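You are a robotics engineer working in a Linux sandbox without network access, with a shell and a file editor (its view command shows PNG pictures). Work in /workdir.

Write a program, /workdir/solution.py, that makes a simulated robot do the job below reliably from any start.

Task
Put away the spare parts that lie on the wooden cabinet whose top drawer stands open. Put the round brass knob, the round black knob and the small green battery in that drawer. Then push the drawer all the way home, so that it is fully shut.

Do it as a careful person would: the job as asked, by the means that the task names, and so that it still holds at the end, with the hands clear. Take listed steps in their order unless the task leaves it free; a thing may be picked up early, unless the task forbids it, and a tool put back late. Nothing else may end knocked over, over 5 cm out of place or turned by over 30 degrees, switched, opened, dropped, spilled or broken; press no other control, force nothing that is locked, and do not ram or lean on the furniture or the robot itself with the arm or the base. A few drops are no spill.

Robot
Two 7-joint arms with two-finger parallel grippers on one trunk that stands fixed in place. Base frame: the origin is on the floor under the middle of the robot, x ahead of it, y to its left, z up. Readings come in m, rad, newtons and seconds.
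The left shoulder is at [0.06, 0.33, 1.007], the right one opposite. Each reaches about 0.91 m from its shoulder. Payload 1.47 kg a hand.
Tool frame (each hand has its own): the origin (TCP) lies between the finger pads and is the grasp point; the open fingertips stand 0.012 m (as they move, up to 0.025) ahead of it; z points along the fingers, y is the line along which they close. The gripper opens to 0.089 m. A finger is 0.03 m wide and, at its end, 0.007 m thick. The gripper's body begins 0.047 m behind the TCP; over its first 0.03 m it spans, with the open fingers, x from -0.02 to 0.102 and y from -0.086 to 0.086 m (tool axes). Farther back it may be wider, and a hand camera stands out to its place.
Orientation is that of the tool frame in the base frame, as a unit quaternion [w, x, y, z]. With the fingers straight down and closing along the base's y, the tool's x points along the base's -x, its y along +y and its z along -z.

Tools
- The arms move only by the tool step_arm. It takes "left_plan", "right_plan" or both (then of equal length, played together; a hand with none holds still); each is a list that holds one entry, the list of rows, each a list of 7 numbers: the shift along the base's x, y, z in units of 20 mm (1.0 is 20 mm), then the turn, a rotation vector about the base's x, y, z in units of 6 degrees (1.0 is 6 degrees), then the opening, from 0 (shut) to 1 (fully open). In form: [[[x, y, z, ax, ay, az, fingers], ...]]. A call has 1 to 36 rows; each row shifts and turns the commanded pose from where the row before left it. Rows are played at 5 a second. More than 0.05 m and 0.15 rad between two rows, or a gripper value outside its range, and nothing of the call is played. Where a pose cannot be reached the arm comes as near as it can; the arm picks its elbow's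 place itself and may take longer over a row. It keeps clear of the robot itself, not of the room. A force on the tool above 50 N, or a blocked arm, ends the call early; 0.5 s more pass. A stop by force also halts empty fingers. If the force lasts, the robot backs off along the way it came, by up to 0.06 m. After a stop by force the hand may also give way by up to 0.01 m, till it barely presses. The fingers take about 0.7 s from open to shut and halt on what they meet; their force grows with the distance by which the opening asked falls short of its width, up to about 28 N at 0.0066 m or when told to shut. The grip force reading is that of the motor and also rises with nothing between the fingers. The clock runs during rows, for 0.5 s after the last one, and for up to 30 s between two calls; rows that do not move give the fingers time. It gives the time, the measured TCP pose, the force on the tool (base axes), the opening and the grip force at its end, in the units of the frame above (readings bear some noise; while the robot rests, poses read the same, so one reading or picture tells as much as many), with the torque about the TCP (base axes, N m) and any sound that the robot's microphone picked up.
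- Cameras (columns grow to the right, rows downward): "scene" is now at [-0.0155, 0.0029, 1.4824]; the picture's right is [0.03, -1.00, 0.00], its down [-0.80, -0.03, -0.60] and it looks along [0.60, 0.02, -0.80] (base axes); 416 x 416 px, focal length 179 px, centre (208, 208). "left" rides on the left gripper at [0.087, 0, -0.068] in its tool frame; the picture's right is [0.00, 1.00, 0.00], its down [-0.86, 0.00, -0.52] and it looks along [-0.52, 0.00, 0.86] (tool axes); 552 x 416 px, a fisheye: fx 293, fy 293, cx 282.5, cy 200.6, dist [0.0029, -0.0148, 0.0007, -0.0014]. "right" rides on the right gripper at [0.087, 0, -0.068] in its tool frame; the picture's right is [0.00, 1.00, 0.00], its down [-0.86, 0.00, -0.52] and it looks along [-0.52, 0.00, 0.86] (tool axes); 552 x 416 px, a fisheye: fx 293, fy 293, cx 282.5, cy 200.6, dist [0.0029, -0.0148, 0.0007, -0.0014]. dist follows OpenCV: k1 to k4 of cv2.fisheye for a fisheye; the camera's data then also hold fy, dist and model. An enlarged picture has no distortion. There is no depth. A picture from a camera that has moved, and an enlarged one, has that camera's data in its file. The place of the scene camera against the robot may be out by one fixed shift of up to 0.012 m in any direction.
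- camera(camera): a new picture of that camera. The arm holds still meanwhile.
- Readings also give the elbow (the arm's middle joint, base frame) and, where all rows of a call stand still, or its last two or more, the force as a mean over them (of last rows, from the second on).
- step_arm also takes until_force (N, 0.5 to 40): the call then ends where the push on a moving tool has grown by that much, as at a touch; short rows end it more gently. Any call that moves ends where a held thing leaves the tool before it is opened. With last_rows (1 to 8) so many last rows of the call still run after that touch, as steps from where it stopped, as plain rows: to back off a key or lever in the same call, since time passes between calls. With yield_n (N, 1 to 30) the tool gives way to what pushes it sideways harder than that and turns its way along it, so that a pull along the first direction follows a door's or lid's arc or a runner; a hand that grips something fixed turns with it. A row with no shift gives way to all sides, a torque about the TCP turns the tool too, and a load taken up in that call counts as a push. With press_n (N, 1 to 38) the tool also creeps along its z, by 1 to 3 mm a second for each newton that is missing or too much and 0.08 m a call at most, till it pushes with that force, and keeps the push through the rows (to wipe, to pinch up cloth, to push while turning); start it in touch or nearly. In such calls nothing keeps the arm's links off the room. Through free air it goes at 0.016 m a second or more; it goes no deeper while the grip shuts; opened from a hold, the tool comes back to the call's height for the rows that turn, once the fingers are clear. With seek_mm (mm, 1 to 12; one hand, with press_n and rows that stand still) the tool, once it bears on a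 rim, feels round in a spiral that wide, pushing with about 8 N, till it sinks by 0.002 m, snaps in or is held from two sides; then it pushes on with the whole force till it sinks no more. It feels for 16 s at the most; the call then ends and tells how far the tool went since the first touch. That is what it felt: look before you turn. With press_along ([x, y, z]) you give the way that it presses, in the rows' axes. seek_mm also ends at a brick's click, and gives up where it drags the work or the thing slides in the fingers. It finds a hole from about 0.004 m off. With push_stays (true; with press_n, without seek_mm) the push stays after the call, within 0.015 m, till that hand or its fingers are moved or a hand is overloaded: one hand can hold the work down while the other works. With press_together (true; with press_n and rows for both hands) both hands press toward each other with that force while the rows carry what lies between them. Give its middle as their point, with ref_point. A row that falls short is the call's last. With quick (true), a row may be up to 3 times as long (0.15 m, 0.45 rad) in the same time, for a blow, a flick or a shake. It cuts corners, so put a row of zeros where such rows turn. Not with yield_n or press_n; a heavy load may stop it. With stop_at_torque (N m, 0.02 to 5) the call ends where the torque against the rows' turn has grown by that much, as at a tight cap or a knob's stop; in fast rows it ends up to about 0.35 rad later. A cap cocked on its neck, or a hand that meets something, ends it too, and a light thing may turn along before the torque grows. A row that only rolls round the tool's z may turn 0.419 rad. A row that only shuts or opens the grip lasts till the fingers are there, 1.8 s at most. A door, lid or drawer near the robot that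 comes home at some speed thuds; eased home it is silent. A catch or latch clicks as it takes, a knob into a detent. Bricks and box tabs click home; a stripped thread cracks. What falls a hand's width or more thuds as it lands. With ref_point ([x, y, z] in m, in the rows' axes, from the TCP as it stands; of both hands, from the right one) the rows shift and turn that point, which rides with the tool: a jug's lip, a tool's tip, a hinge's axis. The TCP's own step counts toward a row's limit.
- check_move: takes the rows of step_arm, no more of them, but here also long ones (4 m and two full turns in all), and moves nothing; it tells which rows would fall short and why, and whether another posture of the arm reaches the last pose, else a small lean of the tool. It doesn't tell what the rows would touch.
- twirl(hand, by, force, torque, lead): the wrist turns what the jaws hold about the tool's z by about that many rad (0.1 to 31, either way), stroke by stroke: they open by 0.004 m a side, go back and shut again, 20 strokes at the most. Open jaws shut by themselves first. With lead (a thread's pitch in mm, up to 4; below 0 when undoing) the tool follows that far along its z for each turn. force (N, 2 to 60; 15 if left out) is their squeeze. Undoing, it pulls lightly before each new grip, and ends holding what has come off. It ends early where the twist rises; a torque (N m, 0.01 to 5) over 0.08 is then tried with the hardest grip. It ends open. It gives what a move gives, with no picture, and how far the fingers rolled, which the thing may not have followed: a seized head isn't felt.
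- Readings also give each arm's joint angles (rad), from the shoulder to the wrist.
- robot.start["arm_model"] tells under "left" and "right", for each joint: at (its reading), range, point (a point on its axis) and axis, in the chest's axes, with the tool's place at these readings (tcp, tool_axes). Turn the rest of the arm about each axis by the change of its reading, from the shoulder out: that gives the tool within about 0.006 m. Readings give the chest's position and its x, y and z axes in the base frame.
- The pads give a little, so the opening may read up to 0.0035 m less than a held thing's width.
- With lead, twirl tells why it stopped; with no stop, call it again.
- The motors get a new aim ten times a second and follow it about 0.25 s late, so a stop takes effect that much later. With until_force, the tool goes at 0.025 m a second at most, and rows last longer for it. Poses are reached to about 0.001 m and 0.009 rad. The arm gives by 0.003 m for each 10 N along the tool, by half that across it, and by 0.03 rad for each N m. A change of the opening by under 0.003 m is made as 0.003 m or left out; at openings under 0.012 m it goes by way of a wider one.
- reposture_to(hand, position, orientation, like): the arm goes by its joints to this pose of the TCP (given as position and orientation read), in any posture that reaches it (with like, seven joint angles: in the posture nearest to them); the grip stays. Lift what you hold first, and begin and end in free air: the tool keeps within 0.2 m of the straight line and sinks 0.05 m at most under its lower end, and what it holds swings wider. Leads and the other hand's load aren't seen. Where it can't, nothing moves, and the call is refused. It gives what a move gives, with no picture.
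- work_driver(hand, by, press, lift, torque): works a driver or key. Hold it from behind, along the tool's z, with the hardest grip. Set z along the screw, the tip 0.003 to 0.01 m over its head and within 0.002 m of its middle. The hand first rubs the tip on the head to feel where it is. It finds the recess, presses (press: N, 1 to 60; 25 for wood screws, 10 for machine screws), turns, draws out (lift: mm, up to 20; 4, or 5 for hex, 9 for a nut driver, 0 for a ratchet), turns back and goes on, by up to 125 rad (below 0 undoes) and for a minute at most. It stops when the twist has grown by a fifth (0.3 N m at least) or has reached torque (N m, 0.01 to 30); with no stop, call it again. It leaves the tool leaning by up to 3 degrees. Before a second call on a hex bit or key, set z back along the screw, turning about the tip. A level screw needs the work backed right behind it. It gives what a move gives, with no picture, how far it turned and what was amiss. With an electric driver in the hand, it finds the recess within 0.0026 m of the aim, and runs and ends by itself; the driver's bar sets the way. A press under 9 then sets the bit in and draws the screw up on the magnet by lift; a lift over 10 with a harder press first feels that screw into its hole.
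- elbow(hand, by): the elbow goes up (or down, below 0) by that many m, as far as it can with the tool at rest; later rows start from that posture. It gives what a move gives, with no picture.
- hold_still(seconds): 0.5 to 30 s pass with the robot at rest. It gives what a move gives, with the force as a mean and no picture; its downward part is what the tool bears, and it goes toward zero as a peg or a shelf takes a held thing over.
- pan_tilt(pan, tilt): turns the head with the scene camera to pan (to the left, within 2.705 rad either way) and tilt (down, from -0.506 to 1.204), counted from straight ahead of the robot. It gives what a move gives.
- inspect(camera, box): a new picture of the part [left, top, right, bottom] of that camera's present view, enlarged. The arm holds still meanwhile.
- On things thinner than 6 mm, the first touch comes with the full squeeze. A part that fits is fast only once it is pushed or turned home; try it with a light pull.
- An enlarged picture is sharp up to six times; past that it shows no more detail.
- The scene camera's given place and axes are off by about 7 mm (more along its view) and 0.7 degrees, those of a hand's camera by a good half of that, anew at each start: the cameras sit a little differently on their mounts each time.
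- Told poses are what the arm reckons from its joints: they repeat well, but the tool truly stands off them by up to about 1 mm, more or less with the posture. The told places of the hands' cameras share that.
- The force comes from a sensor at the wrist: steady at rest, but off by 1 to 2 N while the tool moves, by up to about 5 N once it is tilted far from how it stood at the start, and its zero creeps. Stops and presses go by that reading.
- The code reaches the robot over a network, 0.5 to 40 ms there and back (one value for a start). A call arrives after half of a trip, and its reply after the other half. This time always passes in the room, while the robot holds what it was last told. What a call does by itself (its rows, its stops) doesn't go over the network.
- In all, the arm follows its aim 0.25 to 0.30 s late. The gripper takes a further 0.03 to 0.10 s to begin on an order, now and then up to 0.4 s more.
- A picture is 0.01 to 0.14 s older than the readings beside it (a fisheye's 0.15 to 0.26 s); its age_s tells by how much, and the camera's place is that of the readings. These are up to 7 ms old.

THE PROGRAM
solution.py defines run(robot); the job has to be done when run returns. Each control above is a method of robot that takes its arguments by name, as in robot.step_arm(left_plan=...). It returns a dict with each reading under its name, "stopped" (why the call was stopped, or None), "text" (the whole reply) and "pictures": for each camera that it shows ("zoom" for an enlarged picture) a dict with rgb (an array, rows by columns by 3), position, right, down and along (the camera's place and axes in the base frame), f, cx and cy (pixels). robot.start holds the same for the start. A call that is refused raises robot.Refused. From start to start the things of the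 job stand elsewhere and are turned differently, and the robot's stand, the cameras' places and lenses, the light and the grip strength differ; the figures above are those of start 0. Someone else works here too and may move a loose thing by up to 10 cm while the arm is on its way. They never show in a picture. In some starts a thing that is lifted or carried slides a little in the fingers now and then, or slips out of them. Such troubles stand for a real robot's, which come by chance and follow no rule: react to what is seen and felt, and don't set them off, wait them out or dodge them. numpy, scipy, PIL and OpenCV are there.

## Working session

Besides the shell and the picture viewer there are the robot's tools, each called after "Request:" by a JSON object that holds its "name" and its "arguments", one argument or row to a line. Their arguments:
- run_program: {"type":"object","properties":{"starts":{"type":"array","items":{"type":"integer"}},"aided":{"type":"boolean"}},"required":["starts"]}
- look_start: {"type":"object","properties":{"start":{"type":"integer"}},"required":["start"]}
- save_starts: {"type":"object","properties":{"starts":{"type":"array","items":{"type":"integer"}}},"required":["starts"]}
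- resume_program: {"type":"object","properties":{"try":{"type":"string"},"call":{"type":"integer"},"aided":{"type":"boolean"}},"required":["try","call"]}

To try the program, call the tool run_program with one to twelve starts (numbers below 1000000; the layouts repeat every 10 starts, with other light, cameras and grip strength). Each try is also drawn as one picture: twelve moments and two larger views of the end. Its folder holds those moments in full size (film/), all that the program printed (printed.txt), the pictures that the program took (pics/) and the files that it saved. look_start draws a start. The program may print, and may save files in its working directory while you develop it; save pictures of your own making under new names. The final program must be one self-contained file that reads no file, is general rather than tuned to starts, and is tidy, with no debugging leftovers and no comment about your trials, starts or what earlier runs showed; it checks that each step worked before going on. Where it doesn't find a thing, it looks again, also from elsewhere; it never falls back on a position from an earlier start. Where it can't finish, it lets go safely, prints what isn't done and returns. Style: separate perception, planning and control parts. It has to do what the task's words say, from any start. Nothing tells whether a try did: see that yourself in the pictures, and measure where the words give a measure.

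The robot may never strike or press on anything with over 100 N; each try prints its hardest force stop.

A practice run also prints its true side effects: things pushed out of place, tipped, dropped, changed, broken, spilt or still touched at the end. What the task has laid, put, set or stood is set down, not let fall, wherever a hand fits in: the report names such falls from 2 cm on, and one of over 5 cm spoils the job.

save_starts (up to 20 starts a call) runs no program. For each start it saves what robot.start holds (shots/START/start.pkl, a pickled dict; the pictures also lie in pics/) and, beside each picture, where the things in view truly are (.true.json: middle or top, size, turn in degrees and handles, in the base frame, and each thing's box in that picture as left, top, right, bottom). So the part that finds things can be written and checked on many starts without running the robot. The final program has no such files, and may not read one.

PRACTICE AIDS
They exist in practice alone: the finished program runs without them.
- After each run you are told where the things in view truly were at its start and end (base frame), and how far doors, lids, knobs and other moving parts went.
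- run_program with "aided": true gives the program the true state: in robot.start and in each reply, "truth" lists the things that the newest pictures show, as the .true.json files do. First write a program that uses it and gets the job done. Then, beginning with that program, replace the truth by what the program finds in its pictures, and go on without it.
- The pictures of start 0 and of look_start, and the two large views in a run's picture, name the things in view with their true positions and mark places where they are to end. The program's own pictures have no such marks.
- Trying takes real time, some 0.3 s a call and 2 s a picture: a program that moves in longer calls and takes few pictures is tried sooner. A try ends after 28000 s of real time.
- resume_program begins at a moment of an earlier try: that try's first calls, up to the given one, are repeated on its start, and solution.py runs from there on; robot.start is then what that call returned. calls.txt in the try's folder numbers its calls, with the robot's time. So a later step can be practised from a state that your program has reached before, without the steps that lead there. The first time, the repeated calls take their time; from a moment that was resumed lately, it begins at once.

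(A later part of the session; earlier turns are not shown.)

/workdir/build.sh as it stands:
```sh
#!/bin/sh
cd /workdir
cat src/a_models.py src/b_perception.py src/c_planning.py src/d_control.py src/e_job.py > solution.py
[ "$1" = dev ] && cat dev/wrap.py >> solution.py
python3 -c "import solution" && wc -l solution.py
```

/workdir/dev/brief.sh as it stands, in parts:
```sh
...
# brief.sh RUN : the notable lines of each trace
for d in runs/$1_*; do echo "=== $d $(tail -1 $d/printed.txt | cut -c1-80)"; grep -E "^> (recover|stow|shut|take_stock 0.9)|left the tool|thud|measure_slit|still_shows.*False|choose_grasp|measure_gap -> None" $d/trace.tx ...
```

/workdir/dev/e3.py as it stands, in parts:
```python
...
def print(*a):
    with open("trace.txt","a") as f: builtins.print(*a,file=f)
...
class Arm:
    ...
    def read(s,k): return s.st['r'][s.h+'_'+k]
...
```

```bash
cd /workdir && for s in 012_start26 012_start36 009_start6; do echo == $s; grep -A11 "> stow green" runs/$s/trace.txt | sed -E 's/ q \[[^]]*\]//' | cut -c1-130 | sed -n 5,10p; done; grep -c "g10.0" runs/012_*/trace.txt runs/009_*/trace.txt | grep -v ":0"; python3 - <<'E'
import re
s=open('/workdir/solution.py').read(); print(len(re.findall(r'\n{4,}',s)))
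E
```

```text
== 012_start26
   168.0 step_ l n4 g P([0.3473, 0.0278, 0.8754] y-20 t-0) w 0.048 F [0.2, -0.2, -0.5]  
   174.9 step_ l n36 g4.0 P([0.3482, 0.0281, 0.7569] y-20 t-0) w 0.048 F [0.1, 0.0, 0.5] stopped in row 32 (left hand): the force 
   175.8 step_ l n1 g P([0.3482, 0.0281, 0.7569] y-20 t-0) w 0.058 F [0.4, 0.1, 0.0]  
   177.9 step_ l n8 g4.0 P([0.3477, 0.0281, 0.7921] y-20 t-0) w 0.058 F [0.2, -0.2, 0.0]  
   185.1 step_ l n33 g6.0 P([0.3472, 0.0279, 0.9539] y-20 t0) w 0.04 F [0.4, 0.1, 0.0]  
> take_stock
== 012_start36
   166.0 step_ l n4 g P([0.3478, 0.0261, 0.8762] y-21 t-0) w 0.0481 F [-0.5, 0.2, -0.5]  
   172.8 step_ l n36 g4.0 P([0.3477, 0.0267, 0.7577] y-20 t0) w 0.0481 F [-0.4, 0.6, 0.4] stopped in row 31 (left hand): the force
   173.7 step_ l n1 g P([0.3477, 0.0267, 0.7577] y-20 t0) w 0.058 F [-0.3, 0.3, -0.1]  
   175.9 step_ l n8 g4.0 P([0.3482, 0.026, 0.793] y-20 t0) w 0.058 F [-0.5, 0.1, 0.0]  
   183.1 step_ l n33 g6.0 P([0.3476, 0.0266, 0.9547] y-20 t0) w 0.0399 F [-0.4, 0.2, -0.2]  
> take_stock
== 009_start6
   147.9 step_ l n4 g P([0.3266, 0.0473, 0.8752] y-20 t0) w 0.0481 F [-0.3, 0.3, -0.4]  
   154.7 step_ l n36 g4.0 P([0.3271, 0.0473, 0.7588] y-20 t0) w 0.0481 F [-0.9, 0.5, 1.5] stopped in row 31 (left hand): the force
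   155.7 step_ l n1 g P([0.327, 0.0473, 0.7587] y-20 t0) w 0.058 F [-0.4, 0.1, 0.3]  
   157.8 step_ l n8 g4.0 P([0.3271, 0.0473, 0.7939] y-20 t0) w 0.058 F [-0.2, 0.1, 0.3]  
   165.0 step_ l n33 g6.0 P([0.327, 0.0473, 0.9559] y-20 t0) w 0.04 F [-0.2, 0.2, -0.2]  
> take_stock
runs/009_start5/trace.txt:1
0
```

```bash
cd /workdir && ./build.sh && grep -n -i -E "truth|pickle|open\(|DEV|trace\.txt" solution.py; md5sum solution.py
```

```text
1289 solution.py
88084a1dcf42d7ca11445e00df8e8591  solution.py
```

Request:
{"name": "run_program", "arguments": {
  "starts": [1040,2151,3262,4373,5484,6595,7606,8717,9828,10939,12040,13156]
}}

```text
start 1040: the program ran to its end; ended at 226 s after 125 calls; force stops 0; side effects: none; picture: runs/013_start1040/film.png
truly, at the start (base frame, m): cabinet knob middle [0.612, 0.118, 0.892], turned 110.0 degrees; bar drawer cabinet top drawer middle [0.557, 0.036, 0.757], slid to 0.12 (shut 0.0, open 0.44); fresh battery middle [0.374, 0.177, 0.884], turned -60.0 degrees; black knob middle [0.662, 0.052, 0.892], turned -170.0 degrees; flat pencil middle [0.574, 0.303, 0.879], turned 135.0 degrees
truly, at the end (base frame, m): cabinet knob middle [0.541, 0.056, 0.748], turned 111.0 degrees; bar drawer cabinet top drawer middle [0.642, 0.121, 0.757], slid to -0.0 (shut 0.0, open 0.44); fresh battery middle [0.436, 0.158, 0.74], turned -20.0 degrees; black knob middle [0.601, -0.006, 0.748], turned -171.0 degrees; flat pencil middle [0.574, 0.303, 0.879], turned 135.0 degrees
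truly, parts that move: bar drawer cabinet top drawer slides from 0 (shut) to 440 (open) mm: 120 at the start, -0 to 158.5 on the way, -0 at the end; bar drawer cabinet middle drawer slides from 0 (shut) to 440 (open) mm: 0 at the start, 0 to 0 on the way, 0 at the end
The two knobs and the battery are in the drawer, and it is shut.

start 2151: the program ran to its end; ended at 307 s after 168 calls; force stops 0; side effects: none; picture: runs/013_start2151/film.png
truly, at the start (base frame, m): cabinet knob middle [0.731, -0.034, 0.892], turned 108.0 degrees; bar drawer cabinet top drawer middle [0.592, 0.072, 0.757], slid to 0.12 (shut 0.0, open 0.44); fresh battery middle [0.68, 0.366, 0.884], turned 44.0 degrees; black knob middle [0.574, 0.024, 0.892], turned -49.0 degrees
truly, at the end (base frame, m): cabinet knob middle [0.657, 0.015, 0.748], turned 67.0 degrees; bar drawer cabinet top drawer middle [0.677, 0.157, 0.757], slid to -0.0 (shut 0.0, open 0.44); fresh battery middle [0.5, 0.18, 0.74], turned -20.0 degrees; black knob middle [0.694, -0.003, 0.745], turned -4.0 degrees
truly, parts that move: bar drawer cabinet top drawer slides from 0 (shut) to 440 (open) mm: 120 at the start, -0 to 179.3 on the way, -0 at the end; bar drawer cabinet middle drawer slides from 0 (shut) to 440 (open) mm: 0 at the start, 0 to 0 on the way, 0 at the end
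Setback with the black knob: it has gone from under the hand.
Setback with the black knob: it is nowhere to be seen.
The two knobs and the battery are in the drawer, and it is shut.

start 3262: the program ran to its end; ended at 235 s after 121 calls; force stops 0; side effects: none; picture: runs/013_start3262/film.png
truly, at the start (base frame, m): cabinet knob middle [0.648, -0.018, 0.892], turned -35.0 degrees; bar drawer cabinet top drawer middle [0.592, 0.072, 0.757], slid to 0.12 (shut 0.0, open 0.44); fresh battery middle [0.547, 0.178, 0.884], turned 25.0 degrees; black knob middle [0.547, 0.269, 0.892], turned -122.0 degrees
truly, at the end (base frame, m): cabinet knob middle [0.667, 0.018, 0.748], turned -85.0 degrees; bar drawer cabinet top drawer middle [0.677, 0.157, 0.757], slid to -0.0 (shut 0.0, open 0.44); fresh battery middle [0.521, 0.162, 0.74], turned -20.0 degrees; black knob middle [0.584, 0.1, 0.748], turned -132.0 degrees
truly, parts that move: bar drawer cabinet top drawer slides from 0 (shut) to 440 (open) mm: 120 at the start, -0 to 180.7 on the way, -0 at the end; bar drawer cabinet middle drawer slides from 0 (shut) to 440 (open) mm: 0 at the start, 0 to 0 on the way, 0 at the end
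The two knobs and the battery are in the drawer, and it is shut.

start 4373: the program ran to its end; ended at 235 s after 125 calls; force stops 0; side effects: none; picture: runs/013_start4373/film.png
truly, at the start (base frame, m): cabinet knob middle [0.81, 0.163, 0.892], turned 66.0 degrees; bar drawer cabinet top drawer middle [0.663, 0.072, 0.757], slid to 0.12 (shut 0.0, open 0.44); fresh battery middle [0.689, 0.389, 0.884], turned -70.0 degrees; black knob middle [0.6, 0.078, 0.892], turned 163.0 degrees
truly, at the end (base frame, m): cabinet knob middle [0.687, 0.059, 0.748], turned 65.0 degrees; bar drawer cabinet top drawer middle [0.748, 0.157, 0.757], slid to -0.0 (shut 0.0, open 0.44); fresh battery middle [0.553, 0.2, 0.74], turned -20.0 degrees; black knob middle [0.635, 0.118, 0.748], turned 164.0 degrees
truly, parts that move: bar drawer cabinet top drawer slides from 0 (shut) to 440 (open) mm: 120 at the start, -0 to 179.2 on the way, -0 at the end; bar drawer cabinet middle drawer slides from 0 (shut) to 440 (open) mm: 0 at the start, 0 to 0 on the way, 0 at the end
The two knobs and the battery are in the drawer, and it is shut.

start 5484: the program ran to its end; ended at 231 s after 124 calls; force stops 0; side effects: none; picture: runs/013_start5484/film.png
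truly, at the start (base frame, m): cabinet knob middle [0.639, -0.001, 0.892], turned 143.0 degrees; bar drawer cabinet top drawer middle [0.592, 0.072, 0.757], slid to 0.12 (shut 0.0, open 0.44); fresh battery middle [0.631, 0.122, 0.884], turned -113.0 degrees; black knob middle [0.576, 0.085, 0.892], turned 78.0 degrees
truly, at the end (base frame, m): cabinet knob middle [0.668, 0.016, 0.748], turned 152.0 degrees; bar drawer cabinet top drawer middle [0.677, 0.157, 0.757], slid to -0.0 (shut 0.0, open 0.44); fresh battery middle [0.526, 0.16, 0.74], turned 160.0 degrees; black knob middle [0.586, 0.098, 0.748], turned 68.0 degrees
truly, parts that move: bar drawer cabinet top drawer slides from 0 (shut) to 440 (open) mm: 120 at the start, -0 to 180.7 on the way, -0 at the end; bar drawer cabinet middle drawer slides from 0 (shut) to 440 (open) mm: 0 at the start, 0 to 0 on the way, 0 at the end
The two knobs and the battery are in the drawer, and it is shut.

start 6595: the program ran to its end; ended at 237 s after 128 calls; force stops 0; side effects: none; picture: runs/013_start6595/film.png
truly, at the start (base frame, m): cabinet knob middle [0.761, -0.129, 0.892], turned -162.0 degrees; bar drawer cabinet top drawer middle [0.592, 0.072, 0.757], slid to 0.12 (shut 0.0, open 0.44); fresh battery middle [0.643, 0.128, 0.884], turned 113.0 degrees; black knob middle [0.655, -0.016, 0.892], turned 22.0 degrees; flat pencil middle [0.692, 0.211, 0.879], turned 135.0 degrees
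truly, at the end (base frame, m): cabinet knob middle [0.679, 0.0, 0.748], turned 157.0 degrees; bar drawer cabinet top drawer middle [0.677, 0.157, 0.757], slid to 0.0 (shut 0.0, open 0.44); fresh battery middle [0.54, 0.141, 0.74], turned 160.0 degrees; black knob middle [0.604, 0.08, 0.748], turned -28.0 degrees
truly, parts that move: bar drawer cabinet top drawer slides from 0 (shut) to 440 (open) mm: 120 at the start, 0 to 179.5 on the way, 0 at the end; bar drawer cabinet middle drawer slides from 0 (shut) to 440 (open) mm: 0 at the start, 0 to 0 on the way, 0 at the end; bar cabinet drawer slides from 0 (shut) to 440 (open) mm: 0 at the start, 0 to 0 on the way, 0 at the end
The two knobs and the battery are in the drawer, and it is shut.

start 7606: the program ran to its end; ended at 238 s after 125 calls; force stops 0; side effects: none; picture: runs/013_start7606/film.png
truly, at the start (base frame, m): cabinet knob middle [0.546, -0.025, 0.892], turned 151.0 degrees; bar drawer cabinet top drawer middle [0.557, 0.036, 0.757], slid to 0.12 (shut 0.0, open 0.44); fresh battery middle [0.637, 0.194, 0.884], turned 84.0 degrees; black knob middle [0.67, 0.127, 0.892], turned -42.0 degrees
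truly, at the end (base frame, m): cabinet knob middle [0.583, 0.015, 0.748], turned 101.0 degrees; bar drawer cabinet top drawer middle [0.642, 0.121, 0.757], slid to -0.0 (shut 0.0, open 0.44); fresh battery middle [0.459, 0.138, 0.74], turned 69.0 degrees; black knob middle [0.52, 0.076, 0.748], turned -52.0 degrees
truly, parts that move: bar drawer cabinet top drawer slides from 0 (shut) to 440 (open) mm: 120 at the start, -0 to 158.3 on the way, -0 at the end; bar drawer cabinet middle drawer slides from 0 (shut) to 440 (open) mm: 0 at the start, 0 to 0 on the way, 0 at the end
The two knobs and the battery are in the drawer, and it is shut.

start 8717: the program ran to its end; ended at 242 s after 126 calls; force stops 0; side effects: none; picture: runs/013_start8717/film.png
truly, at the start (base frame, m): cabinet knob middle [0.685, 0.011, 0.892], turned 117.0 degrees; bar drawer cabinet top drawer middle [0.592, 0.072, 0.757], slid to 0.12 (shut 0.0, open 0.44); fresh battery middle [0.712, 0.484, 0.884], turned -108.0 degrees; black knob middle [0.716, 0.285, 0.892], turned 67.0 degrees
truly, at the end (base frame, m): cabinet knob middle [0.632, 0.062, 0.745], turned 80.0 degrees; bar drawer cabinet top drawer middle [0.677, 0.157, 0.757], slid to -0.0 (shut 0.0, open 0.44); fresh battery middle [0.48, 0.202, 0.74], turned 160.0 degrees; black knob middle [0.543, 0.139, 0.748], turned 47.0 degrees
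truly, parts that move: bar drawer cabinet top drawer slides from 0 (shut) to 440 (open) mm: 120 at the start, -0 to 180 on the way, -0 at the end; bar drawer cabinet middle drawer slides from 0 (shut) to 440 (open) mm: 0 at the start, 0 to 0 on the way, 0 at the end
Setback with the brass knob: it has moved.
The two knobs and the battery are in the drawer, and it is shut.

start 9828: the program ran to its end; ended at 224 s after 122 calls; force stops 0; side effects: none; picture: runs/013_start9828/film.png
truly, at the start (base frame, m): cabinet knob middle [0.803, 0.12, 0.892], turned -139.0 degrees; bar drawer cabinet top drawer middle [0.628, 0.107, 0.757], slid to 0.12 (shut 0.0, open 0.44); fresh battery middle [0.476, 0.299, 0.884], turned 113.0 degrees; black knob middle [0.712, 0.224, 0.892], turned 0.0 degrees; flat pencil middle [0.677, 0.341, 0.879], turned 135.0 degrees
truly, at the end (base frame, m): cabinet knob middle [0.635, 0.1, 0.748], turned -104.0 degrees; bar drawer cabinet top drawer middle [0.712, 0.192, 0.757], slid to -0.0 (shut 0.0, open 0.44); fresh battery middle [0.518, 0.237, 0.74], turned 160.0 degrees; black knob middle [0.58, 0.176, 0.748], turned -49.0 degrees
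truly, parts that move: bar drawer cabinet top drawer slides from 0 (shut) to 440 (open) mm: 120 at the start, -0 to 181.3 on the way, -0 at the end; bar drawer cabinet middle drawer slides from 0 (shut) to 440 (open) mm: 0 at the start, 0 to 0 on the way, 0 at the end
Setback with the brass knob: it slipped out of the fingers.
The two knobs and the battery are in the drawer, and it is shut.

start 10939: the program ran to its end; ended at 230 s after 125 calls; force stops 0; side effects: none; picture: runs/013_start10939/film.png
truly, at the start (base frame, m): cabinet knob middle [0.652, -0.107, 0.892], turned -32.0 degrees; bar drawer cabinet top drawer middle [0.592, 0.001, 0.757], slid to 0.12 (shut 0.0, open 0.44); fresh battery middle [0.615, 0.092, 0.884], turned 79.0 degrees; black knob middle [0.595, 0.01, 0.892], turned 20.0 degrees
truly, at the end (base frame, m): cabinet knob middle [0.701, -0.066, 0.745], turned -46.0 degrees; bar drawer cabinet top drawer middle [0.677, 0.086, 0.757], slid to -0.0 (shut 0.0, open 0.44); fresh battery middle [0.546, 0.068, 0.74], turned 160.0 degrees; black knob middle [0.607, 0.005, 0.748], turned 61.0 degrees
truly, parts that move: bar drawer cabinet top drawer slides from 0 (shut) to 440 (open) mm: 120 at the start, -0 to 180.6 on the way, -0 at the end; bar drawer cabinet middle drawer slides from 0 (shut) to 440 (open) mm: 0 at the start, 0 to 0 on the way, 0 at the end
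Setback with the brass knob: it slipped out of the fingers.
The two knobs and the battery are in the drawer, and it is shut.

start 12040: the program ran to its end; ended at 230 s after 128 calls; force stops 0; side effects: none; picture: runs/013_start12040/film.png
truly, at the start (base frame, m): cabinet knob middle [0.612, 0.118, 0.892], turned 110.0 degrees; bar drawer cabinet top drawer middle [0.557, 0.036, 0.757], slid to 0.12 (shut 0.0, open 0.44); fresh battery middle [0.374, 0.177, 0.884], turned -60.0 degrees; black knob middle [0.662, 0.052, 0.892], turned -170.0 degrees
truly, at the end (base frame, m): cabinet knob middle [0.542, 0.057, 0.748], turned 111.0 degrees; bar drawer cabinet top drawer middle [0.642, 0.121, 0.757], slid to -0.0 (shut 0.0, open 0.44); fresh battery middle [0.437, 0.162, 0.74], turned -20.0 degrees; black knob middle [0.602, -0.005, 0.748], turned -171.0 degrees; flat pencil middle [0.574, 0.303, 0.879], turned 135.0 degrees
truly, parts that move: bar drawer cabinet top drawer slides from 0 (shut) to 440 (open) mm: 120 at the start, -0 to 156.6 on the way, -0 at the end; bar drawer cabinet middle drawer slides from 0 (shut) to 440 (open) mm: 0 at the start, 0 to 0 on the way, 0 at the end
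The two knobs and the battery are in the drawer, and it is shut.

start 13156: the program ran to its end; ended at 245 s after 134 calls; force stops 0; side effects: none; picture: runs/013_start13156/film.png
truly, at the start (base frame, m): cabinet knob middle [0.546, -0.025, 0.892], turned 151.0 degrees; bar drawer cabinet top drawer middle [0.557, 0.036, 0.757], slid to 0.12 (shut 0.0, open 0.44); fresh battery middle [0.637, 0.194, 0.884], turned 84.0 degrees; black knob middle [0.67, 0.127, 0.892], turned -42.0 degrees
truly, at the end (base frame, m): cabinet knob middle [0.536, 0.057, 0.745], turned -113.0 degrees; bar drawer cabinet top drawer middle [0.642, 0.121, 0.757], slid to 0.0 (shut 0.0, open 0.44); fresh battery middle [0.481, 0.118, 0.74], turned 70.0 degrees; black knob middle [0.602, -0.005, 0.748], turned -52.0 degrees
truly, parts that move: bar drawer cabinet top drawer slides from 0 (shut) to 440 (open) mm: 120 at the start, 0 to 159.8 on the way, 0 at the end; bar drawer cabinet middle drawer slides from 0 (shut) to 440 (open) mm: 0 at the start, 0 to 0 on the way, 0 at the end
Setback with the brass knob: it has moved.
The two knobs and the battery are in the drawer, and it is shut.
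```

```bash
cd /workdir && ls runs/013_start2151/pics/*.png | xargs -n1 basename | tr '\n' ' '; python3 - <<'E'
import cv2,glob,numpy as np
fs=[f for f in sorted(glob.glob('/workdir/runs/013_start2151/pics/*.png')) if 33<=int(f.split('/')[-1][:3])<=112 and 'scene' not in f]
out=[]
for f in fs[:16]:
    im=cv2.imread(f); im=cv2.resize(im,(345,260)); cv2.putText(im,f.split('/')[-1][:-4],(4,16),0,0.55,(0,255,255),2); out.append(im)
while len(out)%4: out.append(out[0]*0)
cv2.imwrite('/workdir/dev/o.png',np.vstack([np.hstack(out[i:i+4]) for i in range(0,len(out),4)]))
E
```

```text
000_left.png 000_right.png 000_scene.png 006_scene.png 010_right.png 013_right.png 017_right.png 033_right.png 037_scene.png 038_zoom.png 042_left.png 045_left.png 050_left.png 053_left.png 060_right.png 065_right.png 068_right.png 084_right.png 087_right.png 091_right.png 094_scene.png 095_zoom.png 098_left.png 102_left.png 105_left.png 109_left.png 115_right.png 118_right.png 122_right.png 126_right.png 149_right.png 154_left.png 159_left.png 162_left.png 176_left.png 180_scene.png 181_zoom.png 184_right.png 198_right.png 
```

View /workdir/dev/o.png

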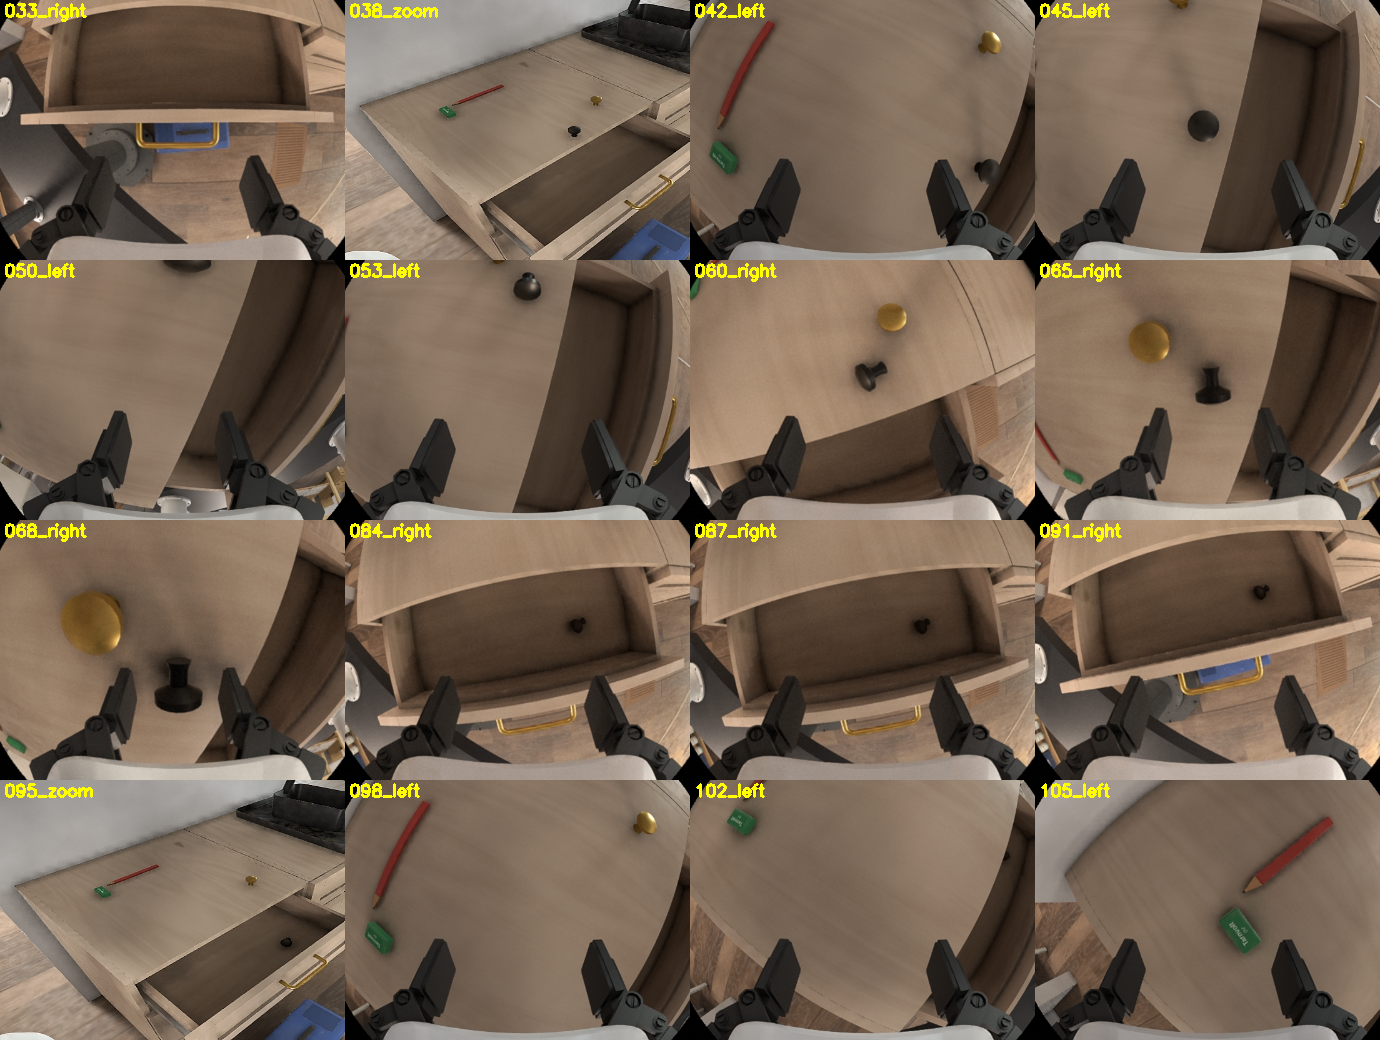

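```bash
cd /workdir; md5sum solution.py; wc -l solution.py src/*; ls runs | tail -20; cat runs/013_start2151/printed.txt; ls runs/013_start2151/pics | head -100
```

```text
88084a1dcf42d7ca11445e00df8e8591  solution.py
  1289 solution.py
   192 src/a_models.py
   381 src/b_perception.py
   213 src/c_planning.py
   178 src/d_control.py
   325 src/e_job.py
  2578 total
012_start24
012_start25
012_start26
012_start27
012_start28
012_start29
012_start36
012_start37
013_start1040
013_start10939
013_start12040
013_start13156
013_start2151
013_start3262
013_start4373
013_start5484
013_start6595
013_start7606
013_start8717
013_start9828
Setback with the black knob: it has gone from under the hand.
Setback with the black knob: it is nowhere to be seen.
The two knobs and the battery are in the drawer, and it is shut.
000_left.json
000_left.png
000_right.json
000_right.png
000_scene.json
000_scene.png
006_scene.json
006_scene.png
010_right.json
010_right.png
013_right.json
013_right.png
017_right.json
017_right.png
033_right.json
033_right.png
037_scene.json
037_scene.png
038_zoom.json
038_zoom.png
042_left.json
042_left.png
045_left.json
045_left.png
050_left.json
050_left.png
053_left.json
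053_left.png
060_right.json
060_right.png
065_right.json
065_right.png
068_right.json
068_right.png
084_right.json
084_right.png
087_right.json
087_right.png
091_right.json
091_right.png
094_scene.json
094_scene.png
095_zoom.json
095_zoom.png
098_left.json
098_left.png
102_left.json
102_left.png
105_left.json
105_left.png
109_left.json
109_left.png
115_right.json
115_right.png
118_right.json
118_right.png
122_right.json
122_right.png
126_right.json
126_right.png
149_right.json
149_right.png
154_left.json
154_left.png
159_left.json
159_left.png
162_left.json
162_left.png
176_left.json
176_left.png
180_scene.json
180_scene.png
181_zoom.json
181_zoom.png
184_right.json
184_right.png
198_right.json
198_right.png
```

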